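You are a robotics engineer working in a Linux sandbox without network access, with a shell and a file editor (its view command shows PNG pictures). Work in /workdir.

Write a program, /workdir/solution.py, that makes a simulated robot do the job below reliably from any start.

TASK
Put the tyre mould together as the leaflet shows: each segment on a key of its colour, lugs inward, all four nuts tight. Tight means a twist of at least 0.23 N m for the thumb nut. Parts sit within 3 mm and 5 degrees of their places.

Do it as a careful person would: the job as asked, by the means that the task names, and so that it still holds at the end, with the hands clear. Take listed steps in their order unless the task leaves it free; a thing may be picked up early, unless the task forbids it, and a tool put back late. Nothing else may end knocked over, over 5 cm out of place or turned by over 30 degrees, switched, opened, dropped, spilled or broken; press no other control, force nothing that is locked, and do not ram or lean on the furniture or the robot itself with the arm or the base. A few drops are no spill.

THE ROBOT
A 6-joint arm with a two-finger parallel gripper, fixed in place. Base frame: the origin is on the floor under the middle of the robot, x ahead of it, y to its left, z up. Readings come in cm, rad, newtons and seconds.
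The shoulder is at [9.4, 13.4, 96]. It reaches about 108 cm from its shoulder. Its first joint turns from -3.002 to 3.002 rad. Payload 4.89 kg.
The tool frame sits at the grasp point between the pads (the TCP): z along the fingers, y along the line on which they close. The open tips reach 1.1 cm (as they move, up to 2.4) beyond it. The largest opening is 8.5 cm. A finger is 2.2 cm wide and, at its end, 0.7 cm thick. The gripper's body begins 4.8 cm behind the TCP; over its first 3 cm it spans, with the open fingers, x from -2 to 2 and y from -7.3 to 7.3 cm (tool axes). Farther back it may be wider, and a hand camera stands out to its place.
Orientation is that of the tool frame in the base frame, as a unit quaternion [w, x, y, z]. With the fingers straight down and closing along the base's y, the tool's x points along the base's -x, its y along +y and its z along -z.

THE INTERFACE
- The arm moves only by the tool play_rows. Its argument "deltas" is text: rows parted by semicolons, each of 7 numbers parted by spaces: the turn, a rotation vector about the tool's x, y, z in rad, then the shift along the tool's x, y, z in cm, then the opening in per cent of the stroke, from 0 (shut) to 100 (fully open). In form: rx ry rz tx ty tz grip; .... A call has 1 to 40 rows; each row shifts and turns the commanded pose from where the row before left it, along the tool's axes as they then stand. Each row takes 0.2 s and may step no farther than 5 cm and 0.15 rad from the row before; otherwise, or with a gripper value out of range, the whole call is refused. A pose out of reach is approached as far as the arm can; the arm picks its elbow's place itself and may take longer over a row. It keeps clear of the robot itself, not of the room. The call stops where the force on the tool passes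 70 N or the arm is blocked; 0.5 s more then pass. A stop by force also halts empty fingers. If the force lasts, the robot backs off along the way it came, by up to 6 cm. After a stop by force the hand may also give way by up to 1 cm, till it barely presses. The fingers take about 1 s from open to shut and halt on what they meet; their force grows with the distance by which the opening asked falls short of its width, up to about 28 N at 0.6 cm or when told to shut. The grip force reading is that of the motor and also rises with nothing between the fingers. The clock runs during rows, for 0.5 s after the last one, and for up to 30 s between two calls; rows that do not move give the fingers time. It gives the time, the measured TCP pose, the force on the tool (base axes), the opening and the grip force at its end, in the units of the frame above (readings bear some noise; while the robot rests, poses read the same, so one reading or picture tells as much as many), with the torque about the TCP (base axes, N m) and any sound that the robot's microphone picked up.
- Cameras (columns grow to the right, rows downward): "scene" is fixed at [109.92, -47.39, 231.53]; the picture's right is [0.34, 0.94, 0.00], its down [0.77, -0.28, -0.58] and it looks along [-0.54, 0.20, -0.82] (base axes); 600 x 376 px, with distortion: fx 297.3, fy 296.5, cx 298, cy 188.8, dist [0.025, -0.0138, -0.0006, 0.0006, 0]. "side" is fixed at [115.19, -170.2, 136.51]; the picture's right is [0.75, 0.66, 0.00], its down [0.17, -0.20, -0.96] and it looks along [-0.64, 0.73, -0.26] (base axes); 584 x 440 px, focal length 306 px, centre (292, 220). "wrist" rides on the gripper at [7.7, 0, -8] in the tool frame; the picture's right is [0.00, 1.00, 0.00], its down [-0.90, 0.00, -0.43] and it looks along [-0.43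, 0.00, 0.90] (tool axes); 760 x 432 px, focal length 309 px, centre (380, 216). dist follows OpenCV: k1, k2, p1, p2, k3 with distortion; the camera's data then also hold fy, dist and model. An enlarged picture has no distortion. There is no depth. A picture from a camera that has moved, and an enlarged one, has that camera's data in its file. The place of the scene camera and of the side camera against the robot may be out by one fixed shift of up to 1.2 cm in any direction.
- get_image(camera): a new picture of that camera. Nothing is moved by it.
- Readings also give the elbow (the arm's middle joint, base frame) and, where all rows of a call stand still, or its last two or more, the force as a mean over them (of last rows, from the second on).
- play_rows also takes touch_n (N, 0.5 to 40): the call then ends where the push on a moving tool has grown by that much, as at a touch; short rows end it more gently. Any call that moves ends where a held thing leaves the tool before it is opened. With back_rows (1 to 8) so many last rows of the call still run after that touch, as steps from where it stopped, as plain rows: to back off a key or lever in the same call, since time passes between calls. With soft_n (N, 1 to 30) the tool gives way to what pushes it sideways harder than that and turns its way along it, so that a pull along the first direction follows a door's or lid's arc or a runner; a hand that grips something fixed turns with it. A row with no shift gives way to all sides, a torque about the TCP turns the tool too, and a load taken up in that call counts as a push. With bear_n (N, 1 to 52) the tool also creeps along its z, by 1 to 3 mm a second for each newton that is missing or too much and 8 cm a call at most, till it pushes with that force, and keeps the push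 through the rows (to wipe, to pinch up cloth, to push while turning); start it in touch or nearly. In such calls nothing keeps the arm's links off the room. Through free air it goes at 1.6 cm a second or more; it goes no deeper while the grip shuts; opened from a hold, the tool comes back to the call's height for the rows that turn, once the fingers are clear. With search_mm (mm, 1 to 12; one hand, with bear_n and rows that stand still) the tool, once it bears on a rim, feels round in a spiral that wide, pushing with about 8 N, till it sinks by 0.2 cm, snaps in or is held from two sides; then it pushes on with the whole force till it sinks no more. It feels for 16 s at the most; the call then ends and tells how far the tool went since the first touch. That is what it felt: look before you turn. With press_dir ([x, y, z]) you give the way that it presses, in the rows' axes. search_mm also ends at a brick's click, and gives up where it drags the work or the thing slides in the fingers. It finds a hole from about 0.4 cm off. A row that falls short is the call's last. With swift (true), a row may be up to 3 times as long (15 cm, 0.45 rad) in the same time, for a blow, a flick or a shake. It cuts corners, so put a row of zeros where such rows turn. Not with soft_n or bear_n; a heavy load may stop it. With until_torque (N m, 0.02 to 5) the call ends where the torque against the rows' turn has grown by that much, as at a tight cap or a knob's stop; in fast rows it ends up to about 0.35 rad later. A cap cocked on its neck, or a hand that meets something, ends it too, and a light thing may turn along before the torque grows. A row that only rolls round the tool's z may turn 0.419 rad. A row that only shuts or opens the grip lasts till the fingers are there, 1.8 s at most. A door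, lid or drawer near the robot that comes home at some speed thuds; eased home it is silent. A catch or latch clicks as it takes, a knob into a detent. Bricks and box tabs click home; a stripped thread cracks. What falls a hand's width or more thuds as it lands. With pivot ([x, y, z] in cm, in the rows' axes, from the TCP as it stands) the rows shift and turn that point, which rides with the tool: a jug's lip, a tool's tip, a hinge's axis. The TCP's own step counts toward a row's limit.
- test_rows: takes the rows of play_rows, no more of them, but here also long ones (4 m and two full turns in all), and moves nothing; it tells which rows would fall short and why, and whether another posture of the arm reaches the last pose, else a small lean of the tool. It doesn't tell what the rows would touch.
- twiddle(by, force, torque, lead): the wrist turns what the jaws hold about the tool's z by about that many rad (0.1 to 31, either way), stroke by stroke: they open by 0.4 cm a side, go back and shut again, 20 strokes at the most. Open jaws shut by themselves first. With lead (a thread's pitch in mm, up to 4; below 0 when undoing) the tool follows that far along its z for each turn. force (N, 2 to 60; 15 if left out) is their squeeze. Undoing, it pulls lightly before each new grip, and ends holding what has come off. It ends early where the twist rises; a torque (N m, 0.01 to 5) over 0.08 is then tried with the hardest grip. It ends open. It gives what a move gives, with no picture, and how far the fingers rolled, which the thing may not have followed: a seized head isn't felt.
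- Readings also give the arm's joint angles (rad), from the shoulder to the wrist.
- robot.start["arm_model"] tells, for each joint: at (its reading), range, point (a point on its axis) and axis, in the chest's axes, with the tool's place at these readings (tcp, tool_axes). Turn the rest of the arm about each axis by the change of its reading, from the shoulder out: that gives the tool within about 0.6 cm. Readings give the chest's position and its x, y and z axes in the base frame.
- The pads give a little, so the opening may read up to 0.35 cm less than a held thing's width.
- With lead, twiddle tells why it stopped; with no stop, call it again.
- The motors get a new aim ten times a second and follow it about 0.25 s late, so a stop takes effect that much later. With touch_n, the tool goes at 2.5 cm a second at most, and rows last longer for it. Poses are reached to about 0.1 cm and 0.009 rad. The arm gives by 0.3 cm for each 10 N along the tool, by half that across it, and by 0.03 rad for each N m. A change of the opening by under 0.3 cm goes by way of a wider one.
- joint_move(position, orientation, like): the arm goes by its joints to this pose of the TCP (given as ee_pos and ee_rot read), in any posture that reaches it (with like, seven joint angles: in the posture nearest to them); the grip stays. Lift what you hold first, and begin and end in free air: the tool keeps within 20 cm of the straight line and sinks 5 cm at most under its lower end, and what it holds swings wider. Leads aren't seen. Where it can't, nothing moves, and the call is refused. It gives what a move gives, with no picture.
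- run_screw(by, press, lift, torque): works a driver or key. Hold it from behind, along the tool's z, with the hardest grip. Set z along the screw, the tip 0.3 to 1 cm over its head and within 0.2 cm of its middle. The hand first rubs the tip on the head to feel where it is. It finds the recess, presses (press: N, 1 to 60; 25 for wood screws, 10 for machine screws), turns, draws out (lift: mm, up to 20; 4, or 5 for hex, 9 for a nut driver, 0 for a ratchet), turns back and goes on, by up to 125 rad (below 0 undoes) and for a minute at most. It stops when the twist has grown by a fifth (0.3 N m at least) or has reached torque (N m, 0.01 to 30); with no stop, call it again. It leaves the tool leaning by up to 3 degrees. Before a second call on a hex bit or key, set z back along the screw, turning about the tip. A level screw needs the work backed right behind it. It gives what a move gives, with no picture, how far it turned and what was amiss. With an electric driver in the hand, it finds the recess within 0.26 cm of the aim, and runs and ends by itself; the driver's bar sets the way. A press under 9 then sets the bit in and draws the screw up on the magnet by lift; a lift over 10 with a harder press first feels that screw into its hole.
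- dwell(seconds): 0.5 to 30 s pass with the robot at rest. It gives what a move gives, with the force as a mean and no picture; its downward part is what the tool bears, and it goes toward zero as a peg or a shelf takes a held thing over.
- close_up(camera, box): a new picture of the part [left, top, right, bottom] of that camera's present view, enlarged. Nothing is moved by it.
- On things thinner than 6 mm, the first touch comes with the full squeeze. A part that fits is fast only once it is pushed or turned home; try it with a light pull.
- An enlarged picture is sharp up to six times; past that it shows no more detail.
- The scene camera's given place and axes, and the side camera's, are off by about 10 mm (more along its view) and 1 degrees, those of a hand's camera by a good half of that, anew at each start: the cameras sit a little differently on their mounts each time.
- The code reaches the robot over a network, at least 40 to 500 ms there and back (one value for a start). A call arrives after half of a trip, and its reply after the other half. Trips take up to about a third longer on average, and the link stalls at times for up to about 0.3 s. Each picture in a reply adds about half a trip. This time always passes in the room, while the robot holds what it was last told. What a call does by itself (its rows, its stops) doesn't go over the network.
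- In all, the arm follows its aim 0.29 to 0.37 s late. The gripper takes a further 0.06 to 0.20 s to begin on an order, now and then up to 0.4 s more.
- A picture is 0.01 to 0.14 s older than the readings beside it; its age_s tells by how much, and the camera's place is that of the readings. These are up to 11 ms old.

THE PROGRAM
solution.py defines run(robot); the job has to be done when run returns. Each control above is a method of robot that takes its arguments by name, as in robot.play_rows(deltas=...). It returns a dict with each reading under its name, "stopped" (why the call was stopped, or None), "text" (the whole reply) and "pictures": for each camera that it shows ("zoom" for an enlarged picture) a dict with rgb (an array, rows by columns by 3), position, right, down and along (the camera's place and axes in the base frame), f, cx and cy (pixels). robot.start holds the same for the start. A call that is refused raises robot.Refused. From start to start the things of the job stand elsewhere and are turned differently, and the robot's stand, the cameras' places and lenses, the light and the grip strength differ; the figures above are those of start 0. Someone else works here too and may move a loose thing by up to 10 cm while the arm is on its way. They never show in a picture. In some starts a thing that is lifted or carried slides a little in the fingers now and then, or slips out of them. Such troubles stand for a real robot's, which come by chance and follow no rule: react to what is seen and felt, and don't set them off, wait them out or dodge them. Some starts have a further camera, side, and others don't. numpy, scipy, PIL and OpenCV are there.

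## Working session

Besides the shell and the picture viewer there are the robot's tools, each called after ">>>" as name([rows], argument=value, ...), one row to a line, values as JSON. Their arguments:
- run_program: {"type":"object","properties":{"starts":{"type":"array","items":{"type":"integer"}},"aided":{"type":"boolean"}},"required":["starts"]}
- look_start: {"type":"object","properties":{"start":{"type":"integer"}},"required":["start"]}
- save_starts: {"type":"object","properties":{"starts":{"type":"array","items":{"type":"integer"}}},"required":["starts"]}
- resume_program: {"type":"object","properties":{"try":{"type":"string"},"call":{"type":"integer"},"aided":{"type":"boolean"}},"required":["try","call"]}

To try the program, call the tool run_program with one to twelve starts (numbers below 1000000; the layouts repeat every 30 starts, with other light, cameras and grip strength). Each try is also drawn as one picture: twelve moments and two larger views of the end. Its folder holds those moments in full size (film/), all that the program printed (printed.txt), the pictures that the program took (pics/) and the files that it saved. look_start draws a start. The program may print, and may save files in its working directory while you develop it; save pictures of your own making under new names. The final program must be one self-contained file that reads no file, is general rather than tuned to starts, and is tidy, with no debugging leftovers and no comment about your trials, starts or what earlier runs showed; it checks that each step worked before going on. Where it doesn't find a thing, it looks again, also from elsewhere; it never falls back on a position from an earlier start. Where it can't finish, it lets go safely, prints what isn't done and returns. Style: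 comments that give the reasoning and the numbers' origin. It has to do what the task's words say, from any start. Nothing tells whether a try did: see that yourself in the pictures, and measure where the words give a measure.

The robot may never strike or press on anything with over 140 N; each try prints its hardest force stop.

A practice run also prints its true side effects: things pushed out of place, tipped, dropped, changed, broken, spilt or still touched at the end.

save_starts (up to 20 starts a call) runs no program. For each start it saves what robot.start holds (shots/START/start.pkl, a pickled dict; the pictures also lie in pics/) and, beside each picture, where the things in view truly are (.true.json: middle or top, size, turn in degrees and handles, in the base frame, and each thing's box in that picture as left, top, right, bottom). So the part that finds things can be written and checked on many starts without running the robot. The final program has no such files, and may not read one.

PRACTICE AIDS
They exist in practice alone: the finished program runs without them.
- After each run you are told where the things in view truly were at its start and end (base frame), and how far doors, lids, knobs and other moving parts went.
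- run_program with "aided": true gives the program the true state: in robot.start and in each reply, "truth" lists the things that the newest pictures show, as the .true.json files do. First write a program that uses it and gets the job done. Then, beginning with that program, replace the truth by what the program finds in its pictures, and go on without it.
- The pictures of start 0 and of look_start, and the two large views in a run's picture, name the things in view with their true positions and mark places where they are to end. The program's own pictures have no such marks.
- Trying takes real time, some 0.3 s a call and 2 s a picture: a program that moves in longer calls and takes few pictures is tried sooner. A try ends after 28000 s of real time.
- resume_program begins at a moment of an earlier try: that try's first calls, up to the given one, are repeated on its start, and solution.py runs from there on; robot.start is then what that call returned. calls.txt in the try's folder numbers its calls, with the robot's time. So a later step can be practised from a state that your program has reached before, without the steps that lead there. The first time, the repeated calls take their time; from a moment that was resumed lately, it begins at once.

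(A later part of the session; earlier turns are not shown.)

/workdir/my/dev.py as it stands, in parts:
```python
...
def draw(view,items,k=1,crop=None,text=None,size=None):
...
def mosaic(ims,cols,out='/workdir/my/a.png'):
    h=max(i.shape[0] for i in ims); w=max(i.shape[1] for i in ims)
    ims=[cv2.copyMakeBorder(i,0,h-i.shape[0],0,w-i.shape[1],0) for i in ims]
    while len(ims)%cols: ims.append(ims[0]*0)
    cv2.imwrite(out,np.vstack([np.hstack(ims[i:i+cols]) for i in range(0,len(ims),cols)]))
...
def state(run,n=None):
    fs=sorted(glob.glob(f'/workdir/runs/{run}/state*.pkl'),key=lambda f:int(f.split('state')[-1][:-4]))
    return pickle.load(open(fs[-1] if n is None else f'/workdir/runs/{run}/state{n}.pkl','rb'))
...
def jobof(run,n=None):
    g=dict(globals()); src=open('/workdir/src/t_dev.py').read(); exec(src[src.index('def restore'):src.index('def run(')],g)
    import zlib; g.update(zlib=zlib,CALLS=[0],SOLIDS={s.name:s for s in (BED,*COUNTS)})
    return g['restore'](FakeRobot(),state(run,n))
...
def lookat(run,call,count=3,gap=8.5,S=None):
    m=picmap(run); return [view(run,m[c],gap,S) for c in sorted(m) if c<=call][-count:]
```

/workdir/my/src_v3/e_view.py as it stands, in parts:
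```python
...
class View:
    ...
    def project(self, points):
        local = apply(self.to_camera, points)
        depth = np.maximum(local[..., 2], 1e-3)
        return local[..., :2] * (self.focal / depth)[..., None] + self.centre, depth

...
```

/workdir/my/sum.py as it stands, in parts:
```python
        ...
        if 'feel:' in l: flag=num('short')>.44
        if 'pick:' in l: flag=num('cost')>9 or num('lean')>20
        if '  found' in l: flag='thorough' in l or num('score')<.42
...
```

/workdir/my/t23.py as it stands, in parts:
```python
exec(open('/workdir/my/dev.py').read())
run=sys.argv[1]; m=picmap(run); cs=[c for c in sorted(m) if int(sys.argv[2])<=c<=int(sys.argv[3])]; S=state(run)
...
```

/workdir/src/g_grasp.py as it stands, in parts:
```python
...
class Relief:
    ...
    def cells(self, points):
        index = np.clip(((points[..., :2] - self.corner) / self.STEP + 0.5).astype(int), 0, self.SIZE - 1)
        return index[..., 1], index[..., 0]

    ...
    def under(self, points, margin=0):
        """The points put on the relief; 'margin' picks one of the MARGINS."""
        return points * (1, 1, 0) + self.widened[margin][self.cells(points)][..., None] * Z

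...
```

View /workdir/my/a.png

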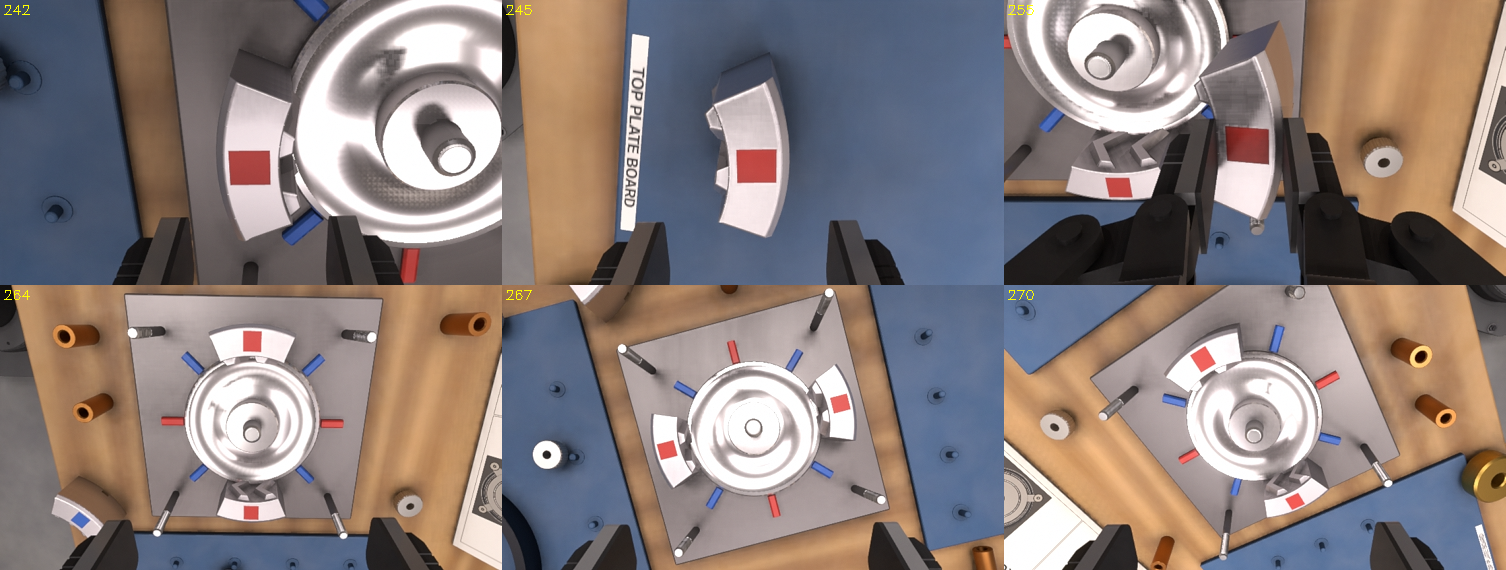

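```bash
cd /workdir; sed -i "s/num('lean')>20/('lean nan' not in l and num('lean')>20)/" my/sum.py; python3 my/sum.py 020_start21 020_start11 020_start17 020_start22 020_start2 020_start9 | grep -v "resync" | cut -c1-170 | tail -n +9
```

```text
thumb  #645 pick: cost 7.0 opening 4.3 [47.17 22.68 75.42] lean 28 t 942.6
thumb  #657 TROUBLE the thumb nut slipped out [48.94 26.42 85.94]
thumb  #667 sighting: thumb nut off [ 0.01 -0.01 0.13] turned [-0.01 0.05 -0. ] score 0.07 judged 0.03
thumb  #676 found thumb nut [51.36 26.56 75.64] tilt 143 score 0.42 thoroughthorough
thumb  #676 aside: thumb nut [0. 0. 1.] cost inf
thumb  #676 aside: thumb nut [1. 0. 0.] cost 6.8
thumb  #679 inspect: moved [ 0.05 -0.06 -0.02] tilt 142.9 score 0.41 judged 0.30
thumb  #692 feel: short 0.73 [ 0.02 0.05 -0.73] F [ 1.1 -0.3 0.4] touch
thumb  #694 pick: cost 5.5 opening 4.3 [76.44 -2.2 75.46] lean 45 t 1023.1
thumb  #697 inspect: moved [ 0.2 0.18 -0.39] tilt 96.1 score 0.40 judged 0.31
looks 18 unfollowable 0
== 020_start17
? #155 found bush [25.26 49.47 76.12] tilt 55 score 0.55 thorough
lower  #155 aside: bush [0. 0. 1.] cost 5.2
lower  #171 feel: short 0.83 [ 0.02 0.14 -0.83] F [0.6 0.7 1.7] touch
fine s #314 inspect: moved [-0.03 0.06 -0. ] tilt 0.9 score 0.00 judged 0.00
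fine s #314 TROUBLE the fine segment is not where it was [61.05 8.85 86.6 ]
looks 14 unfollowable 0
== 020_start2
fine s #251 sighting: fine segment off [-0.2 0.03 0.02] turned [-0.85 6.11 0.14] score 0.66 judged 0.64
fine s #251 TROUBLE the fine segment is not in its place [54.82 45.55 87.68]
fine s #277 hold: moved [-0.81 0.03 -0.14] turned [-4.64 -0.97 5.6 ] score 0.15 gap 2.31
fine s #277 TROUBLE the fine segment has slid in the fingers [51.26 60.54 88.73]
fine s #280 feel: short 3.72 [-0.11 -0.14 -3.72] F [-0.8 0.5 0.1] touch
fine s #300 gone fine segment [ 8.13 80.86 76.28]
fine s #320 feel: short 0.77 [-0.06 0.04 -0.77] F [0.2 0. 0.9] touch
closin #414 hold: moved [ 0.12 -0.02 0.36] turned [1.81 0.08 0.33] score 0.67 gap 1.28
upper  #514 pick: cost 10.4 opening 5.5 [36.17 90.36 76.64] lean 14 t 813.1
upper  #532 feel: short 2.64 [-0.03 -0.06 -2.64] F [ 0.1 0.7 -5.3] touch
looks 9 unfollowable 0
== 020_start21
lower  #155 feel: short 2.74 [-0.12 0.05 -2.74] F [ 2.8 -1.4 -3. ] touch
coarse #168 inspect: moved [0.19 0.06 0. ] tilt 1.2 score 0.01 judged 0.00
coarse #168 TROUBLE the coarse segment is not where it was [25.25 55.34 86.23]
coarse #247 aside: coarse segment [0. 0. 1.] cost 8.5
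coarse #247 pick: cost 8.5 opening 8.2 [ 8.65 54.79 75.25] lean 29 t 426.5
coarse #266 feel: short 0.83 [-0.01 0.03 -0.83] F [-0.2 -0.3 -0.4] touch
looks 12 unfollowable 0
== 020_start21
lower  #155 feel: short 2.74 [-0.12 0.05 -2.74] F [ 2.8 -1.4 -3. ] touch
coarse #168 inspect: moved [0.19 0.06 0. ] tilt 1.2 score 0.01 judged 0.00
coarse #168 TROUBLE the coarse segment is not where it was [25.25 55.34 86.23]
coarse #247 aside: coarse segment [0. 0. 1.] cost 8.5
coarse #247 pick: cost 8.5 opening 8.2 [ 8.65 54.79 75.25] lean 29 t 426.5
coarse #266 feel: short 0.83 [-0.01 0.03 -0.83] F [-0.2 -0.3 -0.4] touch
looks 12 unfollowable 0
== 020_start22
thumb  #524 TROUBLE the thumb nut slipped out [51.15 43.76 87.16]
thumb  #534 sighting: thumb nut off [-0.01 0.06 -0.08] turned [3.79 2.05 0.24] score 0.11 judged 0.07
thumb  #534 sighting: thumb nut off [-0.21 -0.15 -0.53] turned [ 3.04 0.19 -0.3 ] score 0.13 judged 0.11
thumb  #534 sighting: thumb nut off [-0.43 0.01 -0.58] turned [-0.63 1.72 0.23] score 0.11 judged 0.10
thumb  #534 sighting: thumb nut off [0.02 0. 0.13] turned [ 0.02 0.1 -0. ] score 0.06 judged 0.03
thumb  #543 found thumb nut [50.11 44.49 75.41] tilt 59 score 0.40 thorough
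thumb  #608 pick: cost 7.8 opening 4.3 [50.11 44.49 75.41] lean 27 t 1125.2
looks 13 unfollowable 0
== 020_start22
thumb  #524 TROUBLE the thumb nut slipped out [51.15 43.76 87.16]
thumb  #534 sighting: thumb nut off [-0.01 0.06 -0.08] turned [3.79 2.05 0.24] score 0.11 judged 0.07
thumb  #534 sighting: thumb nut off [-0.21 -0.15 -0.53] turned [ 3.04 0.19 -0.3 ] score 0.13 judged 0.11
thumb  #534 sighting: thumb nut off [-0.43 0.01 -0.58] turned [-0.63 1.72 0.23] score 0.11 judged 0.10
thumb  #534 sighting: thumb nut off [0.02 0. 0.13] turned [ 0.02 0.1 -0. ] score 0.06 judged 0.03
thumb  #543 found thumb nut [50.11 44.49 75.41] tilt 59 score 0.40 thorough
thumb  #608 pick: cost 7.8 opening 4.3 [50.11 44.49 75.41] lean 27 t 1125.2
looks 13 unfollowable 0
== 020_start26
looks 2 unfollowable 0
== 020_start28
? #65 found thumb nut [54.05 36.64 75.38] tilt 90 score 0.40 
looks 7 unfollowable 0
== 020_start9
coarse #248 feel: short 0.74 [ 0.03 -0.03 -0.74] F [ 0.5 0.4 -1.2] touch
fine s #285 sighting: fine segment off [-0.29 -0.18 0.59] turned [-2.71 8.24 -0.42] score 0.48 judged 0.40
fine s #285 TROUBLE the fine segment is not in its place [51.78 21.4 87.38]
fine s #305 TROUBLE the fingers did not close on the fine segment [65.03 -0.61 79.46]
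fine s #315 gone fine segment [63.96 0.6 77. ]
fine s #315 found fine segment [59.55 3.95 76.98] tilt 11 score 0.39 
fine s #359 feel: short 0.75 [-0.02 -0.02 -0.75] F [-0.7 -0.5 -2.4] touch
fine s #371 pick: cost 6.0 opening 4.4 [ 79.69 -12.79 76.25] lean 23 t 619.9
bush #510 pick: cost 6.8 opening 3.3 [49.85 55.76 74.7 ] lean 34 t 845.8
bush #528 feel: short 4.14 [ 0.02 0.03 -4.14] F [-0.2 0.1 0. ] touch
thumb  #574 hold: moved [ 0.17 0.06 -0.37] turned [-1.01 0.9 0.07] score 0.50 gap 2.7
thumb  #579 feel: short 1.55 [-0. -0.01 -1.55] F [-0.2 0.1 -0.3] touch
thumb  #604 hold: moved [ 0.02 0.05 -0.16] turned [-0.94 -4.62 0.09] score 0.44 gap 2.74
looks 12 unfollowable 0
bead c hold 8: 0.60-0.72 | bead c inspect 8: 0.60-0.65 | bead c sight 8: 0.50-0.55 | bush hold 33: 0.53-0.75 | bush inspect 32: 0.53-0.62 | bush sight 32: 0.49-0.58 | clo
```

```bash
cd /workdir; grep -n "bush\|look at" runs/020_start13/log.txt | grep -v sighting | cut -c1-140 | tail -42; cat > my/t24.py <<'E'
exec(open('/workdir/my/dev.py').read())
run='020_start13'; job=jobof(run,597); e=job.eyes; S=state(run,597); p=np.array([60.4,66.4,74.8])
V=lookat(run,int(sys.argv[1]),S=S); ims=[draw(v,[],crop=(p,8),size=400) for v in V]
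for v in V:
    uv,d=v.project(e.cells[e.allowed&~ndimage.binary_erosion(e.allowed)]); o=v.project(p); h=8*v.focal/o[1]
    for q in (uv-(o[0]-h))*400/(2*h): 
        if abs(q).max()<500: cv2.circle(ims[V.index(v)],q.astype(int),1,(0,255,0),-1)
mosaic(ims,3); print(e.ground.under(p+np.array([[0,0,0],[1,1,0],[2,2,0],[-1,-1,0],[3,3,0]])))
E
```

```text
4:#49   look at [46.31 31.32] 3
5:#49   found bush [43.93 33.46 76.26] tilt 0 score 0.59 
6:#49   found bush [48.64 29.27 76.24] tilt 0 score 0.59 
7:#58   look at [75.68 51.65] 3
8:#58   found bush [66.3  57.85 76.31] tilt 0 score 0.60 
10:#67   look at [72.03 23.2 ] 3
12:#76   look at [47.26 51.06] 3
15:#85   look at [54.87 19.49] 3
18:#94   look at [28.59 51.79] 3
20:#103   look at [34.18 39.1 ] 3
23:#112   look at [79.19 -3.27] 3
26:#121   look at [23.2 66.4] 3
28:#130   look at [31.11 91.9 ] 3
29:#139   look at [94.85  2.34] 3
31:#148   look at [54.05 86.52] 3
32:#157   look at [67.67  6.84] 3
34:#166   look at [42.73 62.7 ] 3
35:#175   look at [60.06 38.83] 3
72:#279   look at [87.26 -5.77] 3
73:#312   look at [67.03  7.9 ] 3
74:#321   look at [27.12 49.03] 3
75:#321     (not) bush [59.99 66.84 75.36] tilt 67 score 0.27
76:#330   look at [60.06 38.83] 3
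77:#330     (not) bush [67.96 30.06 76.33] tilt 90 score 0.27
78:#330     (not) bush [67.96 30.06 76.33] tilt 90 score 0.27
154:#530 bush
163:#553 bush
171:#574 bush
180:#597 bush
181:#597   TROUBLE no bush was found [60.07 27.4  87.69]
182:#631   look at [55.96 85.9 ] 3
183:#640   look at [69.16  5.79] 3
184:#649   look at [27.33 48.39] 3
185:#649     (not) bush [60.35 65.99 74.95] tilt 101 score 0.28
186:#658   look at [60.06 38.83] 3
187:#667   look at [60.32 65.56] 3
188:#667     (not) bush [59.66 65.69 74.78] tilt 96 score 0.36
189:#667     (not) bush [59.66 65.69 74.78] tilt 96 score 0.36
190:#667 bush
191:#667   aside: bush [0. 0. 1.] cost 60.4
192:#667   aside: bush [1. 0. 0.] cost 5.5
```

```bash
cd /workdir; ls; ls my src; wc -l src/*.py; cat my/build.py; ls runs | tail -20
```

```text
my
pics
runs
shots
solution.py
src
start0
my:
a.png
b.png
build.py
c.png
cal.pkl
cal0.py
cal1.py
det0.png
det28.png
det29.png
dev.py
ext.py
lib0.py
loose28.pkl
loose29.pkl
m.py
meas.py
meas2.py
mont.py
o28.txt
o29.txt
probe.pkl
rect.py
s_notight.py
s_ring.py
s_test.py
s_track.py
src_v1
src_v2
src_v3
sum.py
t1.py
t10.py
t11.py
t12.py
t13.py
t14.py
t15.py
t16.py
t17.py
t18.py
t19.py
t2.py
t20.py
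t21.py
t22.py
t23.py
t24.py
t3.py
t4.py
t5.py
t6.py
t7.py
t8.py
t9.py
up.pkl
wr0.png
wr1.png
wr2.png

src:
a_geom.py
b_arm.py
c_solid.py
d_parts.py
e_view.py
f_detect.py
g_grasp.py
h_eyes.py
i_job.py
t_collect.py
t_dev.py
z_run.py
   88 src/a_geom.py
  142 src/b_arm.py
  145 src/c_solid.py
   65 src/d_parts.py
  202 src/e_view.py
  179 src/f_detect.py
  119 src/g_grasp.py
  345 src/h_eyes.py
  469 src/i_job.py
   36 src/t_collect.py
   51 src/t_dev.py
    6 src/z_run.py
 1847 total
# usage: build.py final | dev [state.pkl] [script.py]
import sys,glob,base64,re
src=''.join(open(f).read() for f in sorted(glob.glob('/workdir/src/[a-s]_*.py')))
if sys.argv[1]=='final':
    src=''.join(l for l in src.splitlines(True) if not l.rstrip().endswith('#dbg'))+open('/workdir/src/z_run.py').read()
else:
    st=[a for a in sys.argv[2:] if a.endswith('.pkl')]; sc=[a for a in sys.argv[2:] if a.endswith('.py')]
    src+=open('/workdir/src/t_dev.py').read()+'STATE=%r\nSCRIPT=%r\n'%(base64.b64encode(open(st[0],'rb').read()) if st else None,open(sc[0]).read() if sc else None)
open('/workdir/solution.py','w').write(src); compile(src,'solution.py','exec')
017_start29
017_start3
018_start28
018_start29
018_start3
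018_start6
019_start28
019_start29
020_start0
020_start11
020_start13
020_start16
020_start17
020_start18
020_start2
020_start21
020_start22
020_start26
020_start28
020_start9
```

```bash
cd /workdir; cat src/i_job.py
```

```text
# ----------------------------------------------------------------------------------------
# Handling parts
# ----------------------------------------------------------------------------------------
STUD_TOP = 7.0  # over the bed
PEG_TOP, PART_TOP = 2.1, 5.2  # over the bench: a board's pegs, and a segment that stands on a board
BLOCKED = 40  # a plan that costs more than this runs into something
RELEASE = 0.7  # how much wider the fingers open to let go
Plan = namedtuple("Plan", "cost thing grasp part opening goal")
NO_PLAN = Plan(np.inf, *[None] * 5)


def cheapest(plans):
    return min(plans, key=lambda plan: plan.cost, default=NO_PLAN)


def way_out(tool):
    """The direction nearest to upward in which the pads slide along what is between them."""
    return unit(Z - tool[2, 1] * tool[:3, 1])


class Hand:
    """Picks parts up, carries them and puts them down."""

    def __init__(self, robot):
        self.robot, self.arm = robot, Arm(robot)
        self.eyes = Eyes(robot, self.arm)
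        self.held = None  # the part in the hand, with its pose in the tool's frame
        self.origin = None  # where it was picked up
        self.failed_grasps = []

    def hand_cost(self, relief, tool, width, opening):
        if tool[2, 2] > -0.3 or not (self.arm.reaches(tool) and self.arm.reaches(shifted(tool, 12 * Z))):
            return np.inf
        posture = self.arm.posture(tool)
        # The wrist's housings have a radius of 6 cm and must pass over the parts.
        if posture.lowest < self.eyes.bench + 13:
            return np.inf
        lean = max(np.arccos(-tool[2, 2].clip(-1, 1)) - np.pi / 4, 0)
        return relief.crowding(apply(tool, hand_points(width, opening))) + 0.15 * abs(posture.last) + 6 * lean

    def pick_options(self, relief, thing, grasp):
        for part in equivalents(thing.solid, thing.T):
            tool = part @ grasp.tool
            failures = sum(norm(tool[:3, 3] - T[:3, 3]) < 1.5 and abs(tool[:3, 1] @ T[:3, 1]) > 0.9
                           and tool[:3, 2] @ T[:3, 2] > 0.98 for T in self.failed_grasps)
            for spare, extra in ((1.5, 0), (0.7, 2.5)):
                opening = min(grasp.width + spare, STROKE)
                cost = grasp.cost + extra + min(7 * failures, 21) + self.hand_cost(relief, tool, grasp.width, opening)
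                yield Plan(cost, thing, grasp, part, opening, None)

    def plan(self, thing, goals, final):
        """The grasp that leaves the hand most room, both where the part lies and at one of the goals."""
        relief, best = self.eyes.relief(without=thing), NO_PLAN
        for grasp in GRASPS[thing.solid]:
            if final and not grasp.final or grasp.cost > best.cost:
                continue
            pick = cheapest(self.pick_options(relief, thing, grasp))
            if pick.cost >= min(best.cost, 2 * BLOCKED):
                continue
            turned_to = self.arm.lean_and_yaw(pick.part @ grasp.tool)[3]
            for goal in goals:
                tool = goal @ grasp.tool
                cost = pick.cost + self.hand_cost(relief, tool, grasp.width, grasp.width + RELEASE)
                if cost < best.cost:
                    cost += 0.15 * abs(self.arm.lean_and_yaw(tool)[3] - turned_to) + 0.03 * norm(goal[:3, 3] - thing.position)
                    best = cheapest([best, pick._replace(cost=cost, goal=goal)])
        return best

    def check(self, stopped):
        if stopped and self.held and "left the tool" in stopped:
            # The hand has gone on for about half a second since the part fell.
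            name, where, self.held = self.held.solid.name, apply(self.arm.pose, self.held.position), None
            back = (self.origin - where) * (1, 1, 0)
            raise Trouble("the %s slipped out" % name, where + unit(back) * min(norm(back), 7))
        if stopped:
            raise Trouble(stopped, self.arm.pose[:3, 3])

    def crossing(self, route, unmapped):
        """A route from here, raised until the hand and what it holds pass 1 cm over the map and over a height."""
        points = hand_points(0, np.ceil(max(self.arm.gap, self.arm.reading["finger_gap"])))
        if self.held:
            points = np.vstack([points, self.held.cloud])
        relief, level = self.eyes.relief(), -np.inf
        for T in [self.arm.aim] + self.arm.path(route, 1.5):
            there = apply(T, points)
            floor = np.maximum(relief.widened[-1][relief.cells(there)], self.eyes.bench + unmapped)
            level = max(level, T[2, 3] + (floor - there[:, 2]).max() + 1.0)
        return [raised(T, level) for T in (self.arm.aim, *route)]

    def carry(self, *goals):
        """Parts go at 15 cm/s: the ring hangs from one side, with little grip to spare for jolts."""
        pace = 0.63 if self.held else 1.0
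        self.check(self.arm.move(*goals, step=4.8 * pace, turn=0.145 * pace, eased=bool(self.held)))

    def travel(self, goal):
        """Up, across and down, high enough to miss a part that someone has moved into the way."""
        for route in self.arm.routes(goal):
            goals = self.crossing(route, PART_TOP) + [goal]
            if self.arm.can_follow(goals):
                return self.carry(*goals)
            log("    route not followable", len(route))  #dbg
        raise Trouble("the arm finds no way there")

    def feel_to(self, goal, force):
        """Moves to a pose unless something pushes back. Returns by how much the hand fell short."""
        way = unit(goal[:3, 3] - self.arm.aim[:3, 3])
        stopped = self.arm.move(goal, step=0.5, touch_n=force)
        short = goal[:3, 3] - self.arm.pose[:3, 3]
        log("    feel: short %.2f" % (short @ way), short, "F", self.arm.reading["wrist_force"], "touch" if stopped else "")  #dbg
        if stopped and "as was asked" not in stopped:
            self.check(stopped)
        return short @ way if stopped else 0.0

    def rise(self, by, way=Z):
        self.carry(shifted(self.arm.aim, by * way))

    def inspect(self, thing):
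        """Measures a loose part from close by, and strikes it off if it isn't there."""
        view = self.eyes.look(thing.position, 1.25 * thing.solid.radius + 1)
        T, score = measure([view], thing.solid, thing.T, (0.5, 0.5, 0.05, 0.005, 0.005, 0.2), (0.7, 0.7, 0.3, 0.15, 0.15, 0.3))
        judged = judge([view], thing.solid, T, 0.05)
        log("    inspect: moved", T[:3, 3] - thing.position, "tilt %.1f score %.2f judged %.2f" % (np.degrees(tilt(T)), score, judged))  #dbg
        if score < 0.28 or judged < 0.22:
            self.eyes.loose.remove(thing)
            self.eyes.ghosts.append(thing)
            raise Trouble("the %s is not where it was" % thing.solid.name, thing.position)
        thing.T = T

    def pick_up(self, plan):
        thing, grasp = plan.thing, plan.grasp
        log("  pick: cost %.1f opening %.1f" % (plan.cost, plan.opening), thing.position, "lean %.0f" % np.degrees(np.arccos(-(plan.part @ grasp.tool)[2, 2])), "t", self.arm.reading["t"])  #dbg
        self.arm.gap = plan.opening
        spin, up = inv(thing.T) @ plan.part, way_out(plan.part @ grasp.tool)
        # From 7 cm back along the fingers the part is in the middle of the picture.
        tool = plan.part @ grasp.tool
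        self.failed_grasps.append(tool)
        self.travel(shifted(tool, 4 * Z - 3 * tool[:3, 2]))
        self.inspect(thing)
        tool = thing.T @ spin @ grasp.tool
        self.check(self.arm.settle(shifted(tool, 2.5 * up), up))
        if self.feel_to(tool, 6) > 0.35:
            raise Trouble("the fingers met something", thing.position)
        in_hand = inv(self.arm.pose) @ thing.T @ spin
        gap = self.arm.grip(0)
        log("    grip: gap %.2f for %.2f" % (gap, grasp.width), "F", self.arm.reading["wrist_force"], "in hand", in_hand[:3, 3])  #dbg
        if not -0.5 < gap - grasp.width < 0.3:
            self.arm.grip(plan.opening)
            raise Trouble("the fingers did not close on the %s" % thing.solid.name, thing.position)
        self.eyes.loose.remove(thing)
        self.origin = thing.position
        # Shutting the fingers has drawn the part to the middle between them, and square to the pads.
        ideal = inv(grasp.tool)
        self.held = Thing(thing.solid, shifted(ideal, (in_hand[:3, 3] - ideal[:3, 3]) * [1, 0, 1]))
        self.check(self.arm.move(shifted(self.arm.aim, 1.5 * Z), step=0.7))
        self.failed_grasps.pop()
        # A part from the front edge is brought in over the bench before it goes any higher.
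        inward = 11 - norm((self.eyes.floor - thing.position)[:, :2]).min(initial=11)
        goals = self.crossing([shifted(self.arm.aim, inward * self.eyes.frame[:3, 0])], PEG_TOP)
        if inward > 2 and self.arm.can_follow(goals):
            log("    inward %.1f up %.1f" % (inward, goals[0][2, 3] - self.arm.aim[2, 3]))  #dbg
            self.carry(*goals)

    def check_hold(self):
        """Measures how the part sits in the fingers; it may have slid."""
        solid, tool = self.held.solid, self.arm.pose
        expected = tool @ self.held.T
        view = self.eyes.look(expected[:3, 3], 1.1 * solid.radius + 0.6)
        turn = 0.005 if solid in (LOWER, CORE, BUSH, NUT) else 0.05
        T, score = measure([view], solid, expected, (0.15, 0.1, 0.05, turn, turn, turn), (0.5, 0.2, 0.5, 0.1, 0.2, 0.1), tool[:3, :3])
        change = inv(tool) @ T @ inv(self.held.T)  #dbg
        log("    hold: moved", (inv(tool) @ T)[:3, 3] - self.held.position, "turned", np.degrees(rotvec(change[:3, :3])), "score %.2f" % score, "gap", self.arm.reading["finger_gap"])  #dbg
        if score < 0.22:
            raise Trouble("the %s has slid in the fingers" % solid.name, tool[:3, 3])
        self.held.T = inv(tool) @ T

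    def let_go(self):
        self.held = None
        self.arm.grip(self.arm.reading["finger_gap"] + RELEASE)

    def resting_poses(self, thing, rotations):
        return [pose(spot - (thing.solid.cloud @ R[2]).min() * Z, R)
                for spot in self.eyes.free_spots(thing) for R in rotations]

    def put_down(self, goal, doubt=0.0):
        """Sets the held part on the bench by touch; it may hang higher or lower than thought by 'doubt'."""
        solid, tool = self.held.solid, goal @ inv(self.held.T)
        self.travel(shifted(tool, (2.5 + doubt) * Z))
        self.feel_to(shifted(tool, (-0.8 - doubt) * Z), 4)
        thing = Thing(solid, shifted(goal, (self.arm.pose @ self.held.T - goal)[:3, 3] * [1, 1, 0]))
        self.let_go()
        self.eyes.loose.append(thing)
        self.rise(5, way_out(tool))

    def fit_for_righting(self, thing, goals):
        """Of some poses on its side, those where a hand that leans by 45 degrees gets at a part best."""
        relief = self.eyes.relief(without=thing)
        grasps = [grasp for grasp in GRASPS[thing.solid] if np.isclose(grasp.tool[2, 2], -np.sqrt(0.5))][::3]
        costs = [cheapest(option for grasp in grasps for option in self.pick_options(relief, Thing(thing.solid, T), grasp)).cost
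                 for T in goals]
        return [T for T, cost in zip(goals, costs) if cost < min(costs) + 1]

    def set_aside(self, thing):
        """Moves a part to a free spot: upright, or else on its side, from where the next hold can right it."""
        for up in (Z, X, -X):
            goals = self.resting_poses(thing, [rot(angle * Z) @ resting_on(up) for angle in ANY_HEADING[::2]])
            plan = self.plan(thing, goals if up[2] else self.fit_for_righting(thing, goals), False)
            log("  aside:", thing.solid.name, up, "cost %.1f" % plan.cost)  #dbg
            if plan.cost < BLOCKED:
                self.pick_up(plan)
                self.travel(shifted(plan.goal @ plan.grasp.tool, 5 * Z))
                self.check_hold()
                self.put_down(plan.goal)
                return True
        return False

    def empty(self):
        """Puts down whatever is in the fingers, and takes the hand up out of the way."""
        if self.held and self.arm.reading["finger_gap"] > 0.5:
            thing = Thing(self.held.solid, self.arm.pose @ self.held.T)
            relief = self.eyes.relief()
            width = round(self.arm.reading["finger_gap"], 1)
            goals = self.resting_poses(thing, [rot(angle * Z) @ thing.T[:3, :3] for angle in ANY_HEADING[::3]])
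            goal = min(goals, key=lambda T: self.hand_cost(relief, T @ inv(self.held.T), width, width + RELEASE))
            self.put_down(goal, 3.0)
            return goal[:3, 3]
        if self.held:
            self.let_go()
        self.rise(max(self.eyes.bed.position[2] + STUD_TOP + 6 - self.arm.aim[2, 3], 0))
        return None


# ----------------------------------------------------------------------------------------
# The job
# ----------------------------------------------------------------------------------------
def seat(angle, radius, height):
    """A part's place in the bed's frame, whose origin is the middle of its top face."""
    return pose(radius * heading(np.array(angle)) + height * Z, rot(angle * Z))


QUARTERS = np.arange(4) * np.pi / 2
# The leaflet's steps: the part, its places, the height at which its underside meets what guides it, and how far
# over its place the hand lets go: of the ring because a finger is inside it, of a nut where the thread begins.
Step = namedtuple("Step", "solid places entry let_go")
STEPS = (Step(LOWER, [seat(0, 0, 1.1)], 4.0, 0),
         Step(COARSE, [seat(a, 7.55, 2.2) for a in QUARTERS], 0.7, 0),
         Step(FINE, [seat(a + np.pi / 4, 7.55, 2.2) for a in QUARTERS], 4.4, 0),
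         Step(CORE, [seat(0, 0, 3.3)], 4.0, 0),
         Step(RING, [seat(0, 0, 1.2)], 4.4, 4.25),
         Step(BUSH, [seat(a + np.pi / 4, 11.4, 2.2) for a in QUARTERS], STUD_TOP, 0),
         Step(UPPER, [seat(0, 0, 5.7)], STUD_TOP, 0),
         Step(NUT, [seat(a + np.pi / 4, 11.4, 6.0) for a in QUARTERS], STUD_TOP, 0.8))
PITCH = 1.25  # mm, of the studs' M8 thread
TORQUE = 0.3  # N m: the 0.23 asked for, and a margin for the wrist's reading, which errs by up to 0.05
SEGMENTS = (COARSE, FINE)


class Job(Hand):
    def __init__(self, robot):
        super().__init__(robot)
        # The nuts are run down crosswise from 0.6 cm up, and then all tried again, as one may ease another.
        self.to_tighten = [(STEPS[-1].places[k], lift) for lift in (0.6, 0) for k in (0, 2, 1, 3)]

    def open_places(self, step):
        return [place for place in step.places if not any(
            solid is step.solid and norm(place[:3, 3] - taken[:3, 3]) < 1 for solid, taken in self.eyes.fitted)]

    def open_step(self):
        return next((step for step in STEPS if self.open_places(step)), None)

    def insert(self, step, place):
        """Takes the held part down onto its pin, key or stud. 'place' is where to let go, in the bed's frame."""
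        solid = step.solid
        underside = place[2, 3] - solid.middle[2]

        def tool(lift, outward=0.0):
            return self.eyes.bed.T @ place @ pose((outward, 0, lift)) @ inv(self.held.T)

        # A segment comes down 0.35 cm too far out, where its wedge leaves 0.15 cm to each neighbour.
        outward = 0.35 if solid in SEGMENTS else 0.0
        self.travel(tool(STUD_TOP + 1.3 - underside, outward))
        for attempt in range(6):
            self.check_hold()
            aside = 0.17 * heading(np.array(attempt * np.pi / 2)) * (attempt > 1)
            self.check(self.arm.settle(shifted(tool(step.entry + 0.4 - underside, outward), aside)))
            short = self.feel_to(shifted(tool(-0.2, outward), aside), 8 + 2 * attempt)
            if short < 0.45:
                break
            self.check(self.arm.move(tool(step.entry + 1.3 - underside, outward), step=1.0))
        else:
            raise Trouble("the %s did not go home" % solid.name, self.eyes.bed.position)
        if outward:
            self.rise(0.15)
            self.feel_to(shifted(self.arm.aim, tool(0, -0.1)[:3, 3] - tool(0, outward)[:3, 3]), 6)

    def sighting(self, views, solid, place):
        """The part that the pictures show at or near a place, or None, and whether it sits there as it should."""
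        goal = self.eyes.bed.T @ place
        tight = (0.15, 0.05, 0.03, 0.01, 0.01, 0.01) if solid in SEGMENTS else (0.04, 0.04, 0.2, 0.01, 0.01, 0.01)
        lifts = {RING: np.arange(0, 4.5, 0.7), NUT: (0, 0.6)}.get(solid, (0,))
        T, score = max((measure(views, solid, shifted(goal, lift * Z), tight, (0.4, 0.4, 0.5, 0.1, 0.1, 0.1), goal[:3, :3])
                        for lift in lifts), key=lambda pair: pair[1])
        thing, error = Thing(solid, T, judge(views, solid, T, may_hide=True)), inv(goal) @ T
        log("    sighting:", solid.name, "off", error[:3, 3], "turned", np.degrees(rotvec(error[:3, :3])), "score %.2f judged %.2f" % (score, thing.score))  #dbg
        if score < 0.3 or thing.score < 0.2:
            return None, False
        # The task allows 0.3 cm and 5 degrees; a nut stands higher until it is run down.
        angle = tilt(error) if solid.round else norm(rotvec(error[:3, :3]))
        return thing, norm(error[:2, 3]) < 0.3 and error[2, 3] < (1.1 if solid is NUT else 0.3) and angle < 0.08

    def look_at_mould(self):
        return [view.claim(self.eyes.mould) for view in self.eyes.look_round(self.eyes.bed.position + 2 * Z)]

    def press_ring_home(self, place):
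        """The ring slides down by itself, unless it cocks; then the shut fingers press on its high side."""
        for _ in range(10):
            ring, sits = self.sighting(self.look_at_mould(), RING, place)
            if sits or not ring:
                return sits
            # A finger's side passes 0.2 cm outside the segments; the ring's highest side goes 1 cm under its lowest.
            sides = azimuth(self.eyes.bed.T[:3, 0]) + QUARTERS
            tops = ring.position[2] + 1.2 - self.eyes.bed.position[2] - 9.6 * heading(sides) @ ring.T[:3, 2]
            angle = sides[tops.argmax()]
            point = self.eyes.bed.position + 10.1 * heading(angle) + fingertip(0) * Z
            tool = min((pose(point, hand(angle + turn)) for turn in (0, np.pi)), key=lambda T: abs(self.arm.posture(T).last))
            self.arm.grip(0)
            self.travel(shifted(tool, (tops.max() + 4) * Z))
            self.check(self.arm.settle(shifted(tool, (tops.max() + 2.2) * Z)))
            self.feel_to(shifted(tool, max(tops.min() - 1.0, 2.1) * Z), 18)
            self.rise(8)
            self.arm.grip(STROKE)
        return False

    def review(self, step):
        """After a mishap at the bed: which parts are in their places? Until the ring is on, a segment may be knocked off."""
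        eyes, views = self.eyes, self.look_at_mould()
        unsure = [(step.solid, place) for place in self.open_places(step)]
        if self.open_places(STEPS[4]):
            unsure = [pair for pair in eyes.fitted if pair[0] in SEGMENTS] + unsure
            eyes.fitted = [pair for pair in eyes.fitted if pair[0] not in SEGMENTS]
        for solid, place in unsure:
            thing, sits = self.sighting(views, solid, place) if eyes.missing(solid) else (None, False)
            if sits or thing and solid is RING and self.press_ring_home(place):
                eyes.fitted.append((solid, place))
            elif thing and thing.score > 0.3 and solid is not RING:
                eyes.loose.append(thing)

    def install(self, step, plan):
        solid, place = step.solid, inv(self.eyes.bed.T) @ plan.goal
        self.pick_up(plan)
        self.insert(step, place)
        self.let_go()
        self.rise(7, way_out(self.arm.aim))
        place = shifted(place, -step.let_go * Z)
        if solid is RING:
            self.arm.gap = STROKE
            sits = self.press_ring_home(place)
        else:
            view = self.eyes.look(apply(self.eyes.bed.T, place[:3, 3]), 1.2 * solid.radius + 1)
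            sits = self.sighting([view.claim(self.eyes.mould)], solid, place)[1]
        if not sits:
            raise Trouble("the %s is not in its place" % solid.name, self.eyes.bed.position)
        self.eyes.fitted.append((solid, place))

    def advance(self, step):
        """Fits one part, or else moves a part so that this becomes possible."""
        solid, bed, loose = step.solid, self.eyes.bed.T, self.eyes.loose
        # What has fallen on the bed goes first.
        strays = list(filter(self.eyes.over_bed, loose))
        things = [thing for thing in strays or loose if thing.solid is solid]
        if not things and not strays:
            raise Trouble("no %s was found" % solid.name)
        places = [bed @ shifted(place, step.let_go * Z) for place in self.open_places(step)]
        goals = [T for place in places for T in equivalents(solid, place) if T[2, 2] > 0]
        if solid is UPPER:
            goals = [places[0] @ pose(R=rot(a * Z)) for a in QUARTERS]
        plan = cheapest(self.plan(thing, goals, True) for thing in things)
        if plan.cost < BLOCKED:
            self.install(step, plan)
            return
        things = things or strays
        gaps = {other: min(norm(other.cloud - thing.position).min() - thing.solid.radius for thing in things)
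                for other in loose if other not in things}
        neighbours = sorted((other for other in gaps if gaps[other] < 5), key=gaps.get)
        if not any(map(self.set_aside, things + neighbours)):
            # It may have been mistaken for something else, so it has to be found anew.
            loose.remove(things[0])
            self.eyes.ghosts.append(things[0])
            raise Trouble("the hand finds no way to the %s" % things[0].solid.name, things[0].position)

    def tighten(self, place, lift):
        """Turns a nut until the wrist feels the torque, and sees that it has come down on the plate."""
        tools = [T @ GRASPS[NUT][0].tool for T in equivalents(NUT, self.eyes.bed.T @ shifted(place, lift * Z))]
        tool = min(tools, key=lambda T: abs(self.arm.posture(T).last))
        self.arm.gap = 4.0
        self.travel(shifted(tool, 4 * Z))
        self.check(self.arm.settle(shifted(tool, 2 * Z)))
        stopped = "the fingers met something" if self.feel_to(tool, 6) > 0.35 else None
        # A call turns it by about 17 rad, or 0.34 cm, so four are more than the thread is long.
        for _ in range(4):
            if not stopped:
                self.arm.reading = self.robot.twiddle(by=31, force=15, torque=TORQUE, lead=PITCH)
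                self.arm.aim, stopped = self.arm.pose, self.arm.reading["stopped"]
                log("    twiddle:", {k: v for k, v in self.arm.reading.items() if k not in ("text", "pictures", "truth", "joint angles", "elbow", "chest position", "chest axes")}, "z", self.arm.pose[2, 3] - tool[2, 3])  #dbg
        self.arm.grip(4.0)
        self.rise(7)
        goal = apply(self.eyes.bed.T, place[:3, 3])
        nut, sits = self.sighting([self.eyes.look(goal, 3).claim(self.eyes.mould)], NUT, place)
        if not (sits and nut.position[2] < goal[2] + 0.3 and "rose to the torque" in (stopped or "")):
            self.eyes.fitted = [(solid, T) for solid, T in self.eyes.fitted if solid is not NUT or norm((T - place)[:3, 3]) > 1]
            raise Trouble("a nut did not come tight", goal)

    def recover(self, where):
        """Frees the hand, and finds out where everything is now."""
        spot, step = self.empty(), self.open_step()
        self.arm.gap = STROKE
        if step and where is not None and norm((where - self.eyes.bed.position)[:2]) < 20:
            self.review(step)
            if self.eyes.complete() and spot is None and norm((where - self.eyes.bed.position)[:2]) < 1:
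                return
        self.eyes.search(where if spot is None else spot, self.open_step() and self.open_step().solid)

    def begin(self):
        self.eyes.calibrate(self.eyes.find_bed())
        views = self.eyes.survey()
        self.eyes.map_bench(views)
        self.eyes.search(views=views)

    def work(self):
        """Takes step after step, until all is done, a part stays lost, or eight attempts in a row have brought it no nearer."""
        trouble, best, in_vain = None, 0, 0
        while in_vain < 8 and self.eyes.fruitless < 2 and (self.open_step() or self.to_tighten):
            try:
                if self.eyes.allowed is None:
                    self.begin()
                elif trouble:
                    self.recover(getattr(trouble, "where", None))
                trouble = None
                checkpoint(self)  #dbg
                if self.open_step():
                    log(self.open_step().solid.name)  #dbg
                    self.advance(self.open_step())
                elif self.to_tighten:
                    self.tighten(*self.to_tighten[0])
                    self.to_tighten.pop(0)
            except (Trouble, self.robot.Refused) as error:
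                trouble = error
                print("Trouble:", trouble)
                log("  TROUBLE", trouble, self.arm.pose[:3, 3])  #dbg
                checkpoint(self)  #dbg
            progress = len(self.eyes.fitted) - len(self.to_tighten) + 8
            best, in_vain = max(best, progress), 0 if progress > best else in_vain + 1

    def finish(self):
        """Leaves the hand empty, open and well over the work, and tells how far the job has come."""
        for _ in range(3 if self.eyes.allowed is not None else 0):
            try:
                self.empty()
                self.arm.grip(STROKE)
                self.rise(max(self.eyes.bench + 25 - self.arm.aim[2, 3], 0))
                break
            except (Trouble, self.robot.Refused) as trouble:
                print("Trouble:", trouble)
        undone = ["%d x %s" % (len(self.open_places(step)), step.solid.name) for step in STEPS if self.open_places(step)]
        if undone or self.to_tighten:
            print("Not done:", ", ".join(undone + ["tightening the nuts"]))
        else:
            print("The mould is together, and all four nuts are tight.")
```

```bash
cd /workdir; cat src/a_geom.py src/b_arm.py
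```

```text
from collections import namedtuple
from functools import cached_property, lru_cache
from itertools import combinations

import cv2
import numpy as np
from scipy import ndimage
from scipy.optimize import least_squares
from scipy.spatial import ConvexHull
from scipy.spatial.transform import Rotation

# ----------------------------------------------------------------------------------------
# Geometry. Lengths are cm, angles rad; a pose is a 4 x 4 matrix.
# ----------------------------------------------------------------------------------------
X, Y, Z = np.eye(3)
FINGERS_DOWN = np.diag([-1.0, 1.0, -1.0])


def rot(vector):
    return Rotation.from_rotvec(vector).as_matrix()


def rotvec(R):
    return Rotation.from_matrix(R).as_rotvec()


def pose(position=(0, 0, 0), R=np.eye(3)):
    T = np.eye(4)
    T[:3, :3], T[:3, 3] = R, position
    return T


def inv(T):
    return pose(-T[:3, :3].T @ T[:3, 3], T[:3, :3].T)


def apply(T, points):
    return np.asarray(points) @ T[:3, :3].T + T[:3, 3]


def shifted(T, by):
    return pose(T[:3, 3] + by, T[:3, :3])


def raised(T, level):
    """A pose lifted to at least a level."""
    return shifted(T, max(0, level - T[2, 3]) * Z)


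def norm(v):
    return np.linalg.norm(v, axis=-1)


def unit(v):
    return v / np.maximum(norm(v), 1e-9)[..., None]


def heading(angle):
    return np.stack([np.cos(angle), np.sin(angle), 0 * angle], -1)


def azimuth(v):
    return np.arctan2(v[..., 1], v[..., 0])


def wrap(angle, period=2 * np.pi):
    return (angle + period / 2) % period - period / 2


def swing(a, b):
    """Rotation vector of the shortest turn from unit vector a to unit vector b."""
    axis = np.cross(a, b)
    return unit(axis) * np.arctan2(norm(axis), a @ b)


def tilt(T):
    """Angle between a pose's z and the vertical."""
    return np.arccos(np.clip(T[2, 2], -1, 1))


def hand(yaw, pitch=0.0):
    """Tool axes: fingers down, then pitched toward the heading 'yaw', away from the camera."""
    return rot(yaw * Z) @ FINGERS_DOWN @ rot(-pitch * Y)


def fingertip(gap):
    """How far the tips reach past the TCP: they swing on 5.75 cm links, from 1.1 to 2.4 cm."""
    return np.sqrt(5.75 ** 2 - (gap / 2 - 0.55) ** 2) - 3.32


# ----------------------------------------------------------------------------------------
# The arm
# ----------------------------------------------------------------------------------------
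STROKE = 8.5
# Link lengths, from the points in the robot's arm_model.
UPPER_ARM, FOREARM, SIDE_OFFSET, WRIST_LINK, WRIST_TO_TCP = 42.5, 39.2, 13.4, 10.0, 24.2
# Three joint angles, the share of the arm's length in use, the sine of the wrist's bend, and its lowest joint's height.
Posture = namedtuple("Posture", "first second last stretch bend lowest")


class Trouble(Exception):
    """A step did not go as planned; 'where' is the spot that needs another look."""

    def __init__(self, text, where=None):
        super().__init__(text)
        self.where = where


class Arm:
    """Turns poses into rows. Rows are relative to the commanded pose, so that is tracked here."""

    def __init__(self, robot):
        self.robot = robot
        self.reading = robot.start
        self.aim = self.pose
        self.gap = STROKE
        self.base = np.array(robot.start["chest position"]) + robot.start["arm_model"]["point"][0]

    @property
    def pose(self):
        w, x, y, z = self.reading["ee_rot"]
        return pose(self.reading["ee_pos"], Rotation.from_quat([x, y, z, w]).as_matrix())

    def posture(self, T):
        """How the arm stands with its tool at T, with the elbow up as it starts."""
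        z = T[:3, 2]
        wrist = T[:3, 3] - WRIST_TO_TCP * z - self.base
        first = azimuth(wrist) - np.arcsin(min(1.0, SIDE_OFFSET / norm(wrist[:2])))
        across = heading(first + np.pi / 2)
        outward = unit(np.cross(z, across))
        end = wrist - WRIST_LINK * outward - SIDE_OFFSET * across
        cosine = (UPPER_ARM ** 2 + end @ end - FOREARM ** 2) / (2 * UPPER_ARM * norm(end))
        return Posture(first, np.arctan2(end @ heading(first), end[2]) - np.arccos(cosine.clip(-1, 1)),
                       np.arctan2(T[:3, 1] @ outward, -T[:3, 0] @ outward), norm(end) / (UPPER_ARM + FOREARM),
                       norm(np.cross(z, across)), self.base[2] + min(wrist[2], end[2]))

    def reaches(self, T):
        """True if T is inside the last joint's range, with the elbow off the robot's back and the wrist not folded."""
        posture = self.posture(T)
        return abs(posture.last) < 2.85 and posture.second > -0.33 and 0.2 < posture.stretch < 0.99 and posture.bend > 0.55

    def lean_and_yaw(self, T):
        """Splits an orientation so that blending two of them never crosses the last joint's stop."""
        lean = swing(-Z, T[:3, 2])
        yaw = azimuth(-(rot(-lean) @ T[:3, 0]))
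        posture = self.posture(T)
        turns = posture.first - posture.last
        return np.append(lean, turns + wrap(yaw - turns))

    def routes(self, goal):
        """Ways to a pose: straight, or round by a place farther from the robot's body with the fingers down."""
        yaw = (self.lean_and_yaw(self.aim)[3] + self.lean_and_yaw(goal)[3]) / 2
        middle = (self.aim[:3, 3] + goal[:3, 3]) / 2
        outward = (middle - self.base) * (1, 1, 0)
        return [[goal]] + [[pose(middle - outward + radius * unit(outward), hand(yaw)), goal] for radius in (50, 65)]

    def path(self, goals, step=4.8, turn=0.145, eased=False):
        """Poses along straight lines through the goals, at most a step and a turn apart.

        Eased, each line begins and ends at rest, so that nothing is jerked out of the fingers."""
        poses, start = [], self.aim
        for goal in goals:
            a, b = self.lean_and_yaw(start), self.lean_and_yaw(goal)
            angle = norm(b[:3] - a[:3]) + abs(b[3] - a[3])
            rows = max(norm(goal[:3, 3] - start[:3, 3]) / step, angle / turn)
            count = int(max(np.pi / 2 * rows, 4 * np.sqrt(rows)) if eased else rows) + 1
            shares = np.arange(1, count + 1) / count
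            for share in (1 - np.cos(np.pi * shares)) / 2 if eased else shares:
                c = a + share * (b - a)
                poses.append(pose(start[:3, 3] + share * (goal[:3, 3] - start[:3, 3]), rot(c[:3]) @ hand(c[3])))
            start = goal
        return poses

    def rows(self, poses):
        grip = 100 * np.clip(self.gap / STROKE, 0, 1)
        steps = [inv(a) @ b for a, b in zip([self.aim] + poses, poses)]
        return "; ".join(" ".join("%.5f" % v for v in (*rotvec(s[:3, :3]), *s[:3, 3], grip)) for s in steps)

    def can_follow(self, goals):
        """Asks the robot whether it gets through the goals without meeting its own body."""
        poses = self.path(goals)
        every = len(poses) // 40 + 1
        return "fall short" not in self.robot.test_rows(deltas=self.rows(poses[::-every][::-1]))["text"]

    def play(self, poses, **options):
        """Plays one row a pose. Returns why the arm stopped short, or None."""
        for first in range(0, len(poses), 40):
            chunk = [self.aim] + poses[first:first + 40]
            self.reading = self.robot.play_rows(deltas=self.rows(chunk[1:]), **options)
            self.aim = chunk[-1]
            stopped = self.reading["stopped"] or next((key for key in self.reading if "out of reach" in key), None)
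            if stopped:
                self.aim = self.pose if "measured" in stopped or "out of reach" in stopped else self.nearest(chunk)
                return stopped
        return None

    def nearest(self, poses):
        """Where on the rows' line the tool has stopped: that is where the robot leaves its aim."""
        between = [shifted(a @ pose(R=rot(share * rotvec(a[:3, :3].T @ b[:3, :3]))), share * (b[:3, 3] - a[:3, 3]))
                   for a, b in zip(poses, poses[1:]) for share in np.linspace(0, 1, 41)]
        here = self.pose
        return min(between, key=lambda T: norm(T[:3, 3] - here[:3, 3]) + 3 * np.linalg.norm(T[:3, :3] - here[:3, :3]))

    def move(self, *goals, step=4.8, turn=0.145, eased=False, **options):
        """Goes through the goals. Poses are reached to 0.009 rad, so a far larger miss is an error in the tracked aim."""
        stopped = self.play(self.path(goals, step, turn, eased), **options)
        miss = inv(self.aim) @ self.pose
        if not stopped and (norm(miss[:3, 3]) > (2 if "swift" in options else 0.7) or norm(rotvec(miss[:3, :3])) > 0.02):
            log("    resync", miss[:3, 3], 1000 * rotvec(miss[:3, :3]))  #dbg
            self.aim = self.pose
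            return self.play(self.path(goals[-1:], step, turn, eased), **options)
        if not stopped and self.gap > 0:
            self.aim = self.aim @ pose(R=rot(0.1 * rotvec(miss[:3, :3])))
        return stopped

    def settle(self, goal, up=Z):
        """Comes down on a pose in free air, in short steps that each tell how far the aim has drifted.

        The joints stick and slip by about 0.07 cm, so only a share of each miss is believed."""
        for above, share in ((0.9, 0.4), (0.6, 0.5), (0.3, 0.35), (0.0, 0.25)):
            stopped = self.move(shifted(goal, above * up), step=1.0, touch_n=10)
            if stopped:
                return stopped
            self.aim = shifted(self.aim, share * (self.pose - self.aim)[:3, 3])
        return None

    def grip(self, gap):
        self.gap = gap
        self.play([self.aim])
        return self.reading["finger_gap"]
```

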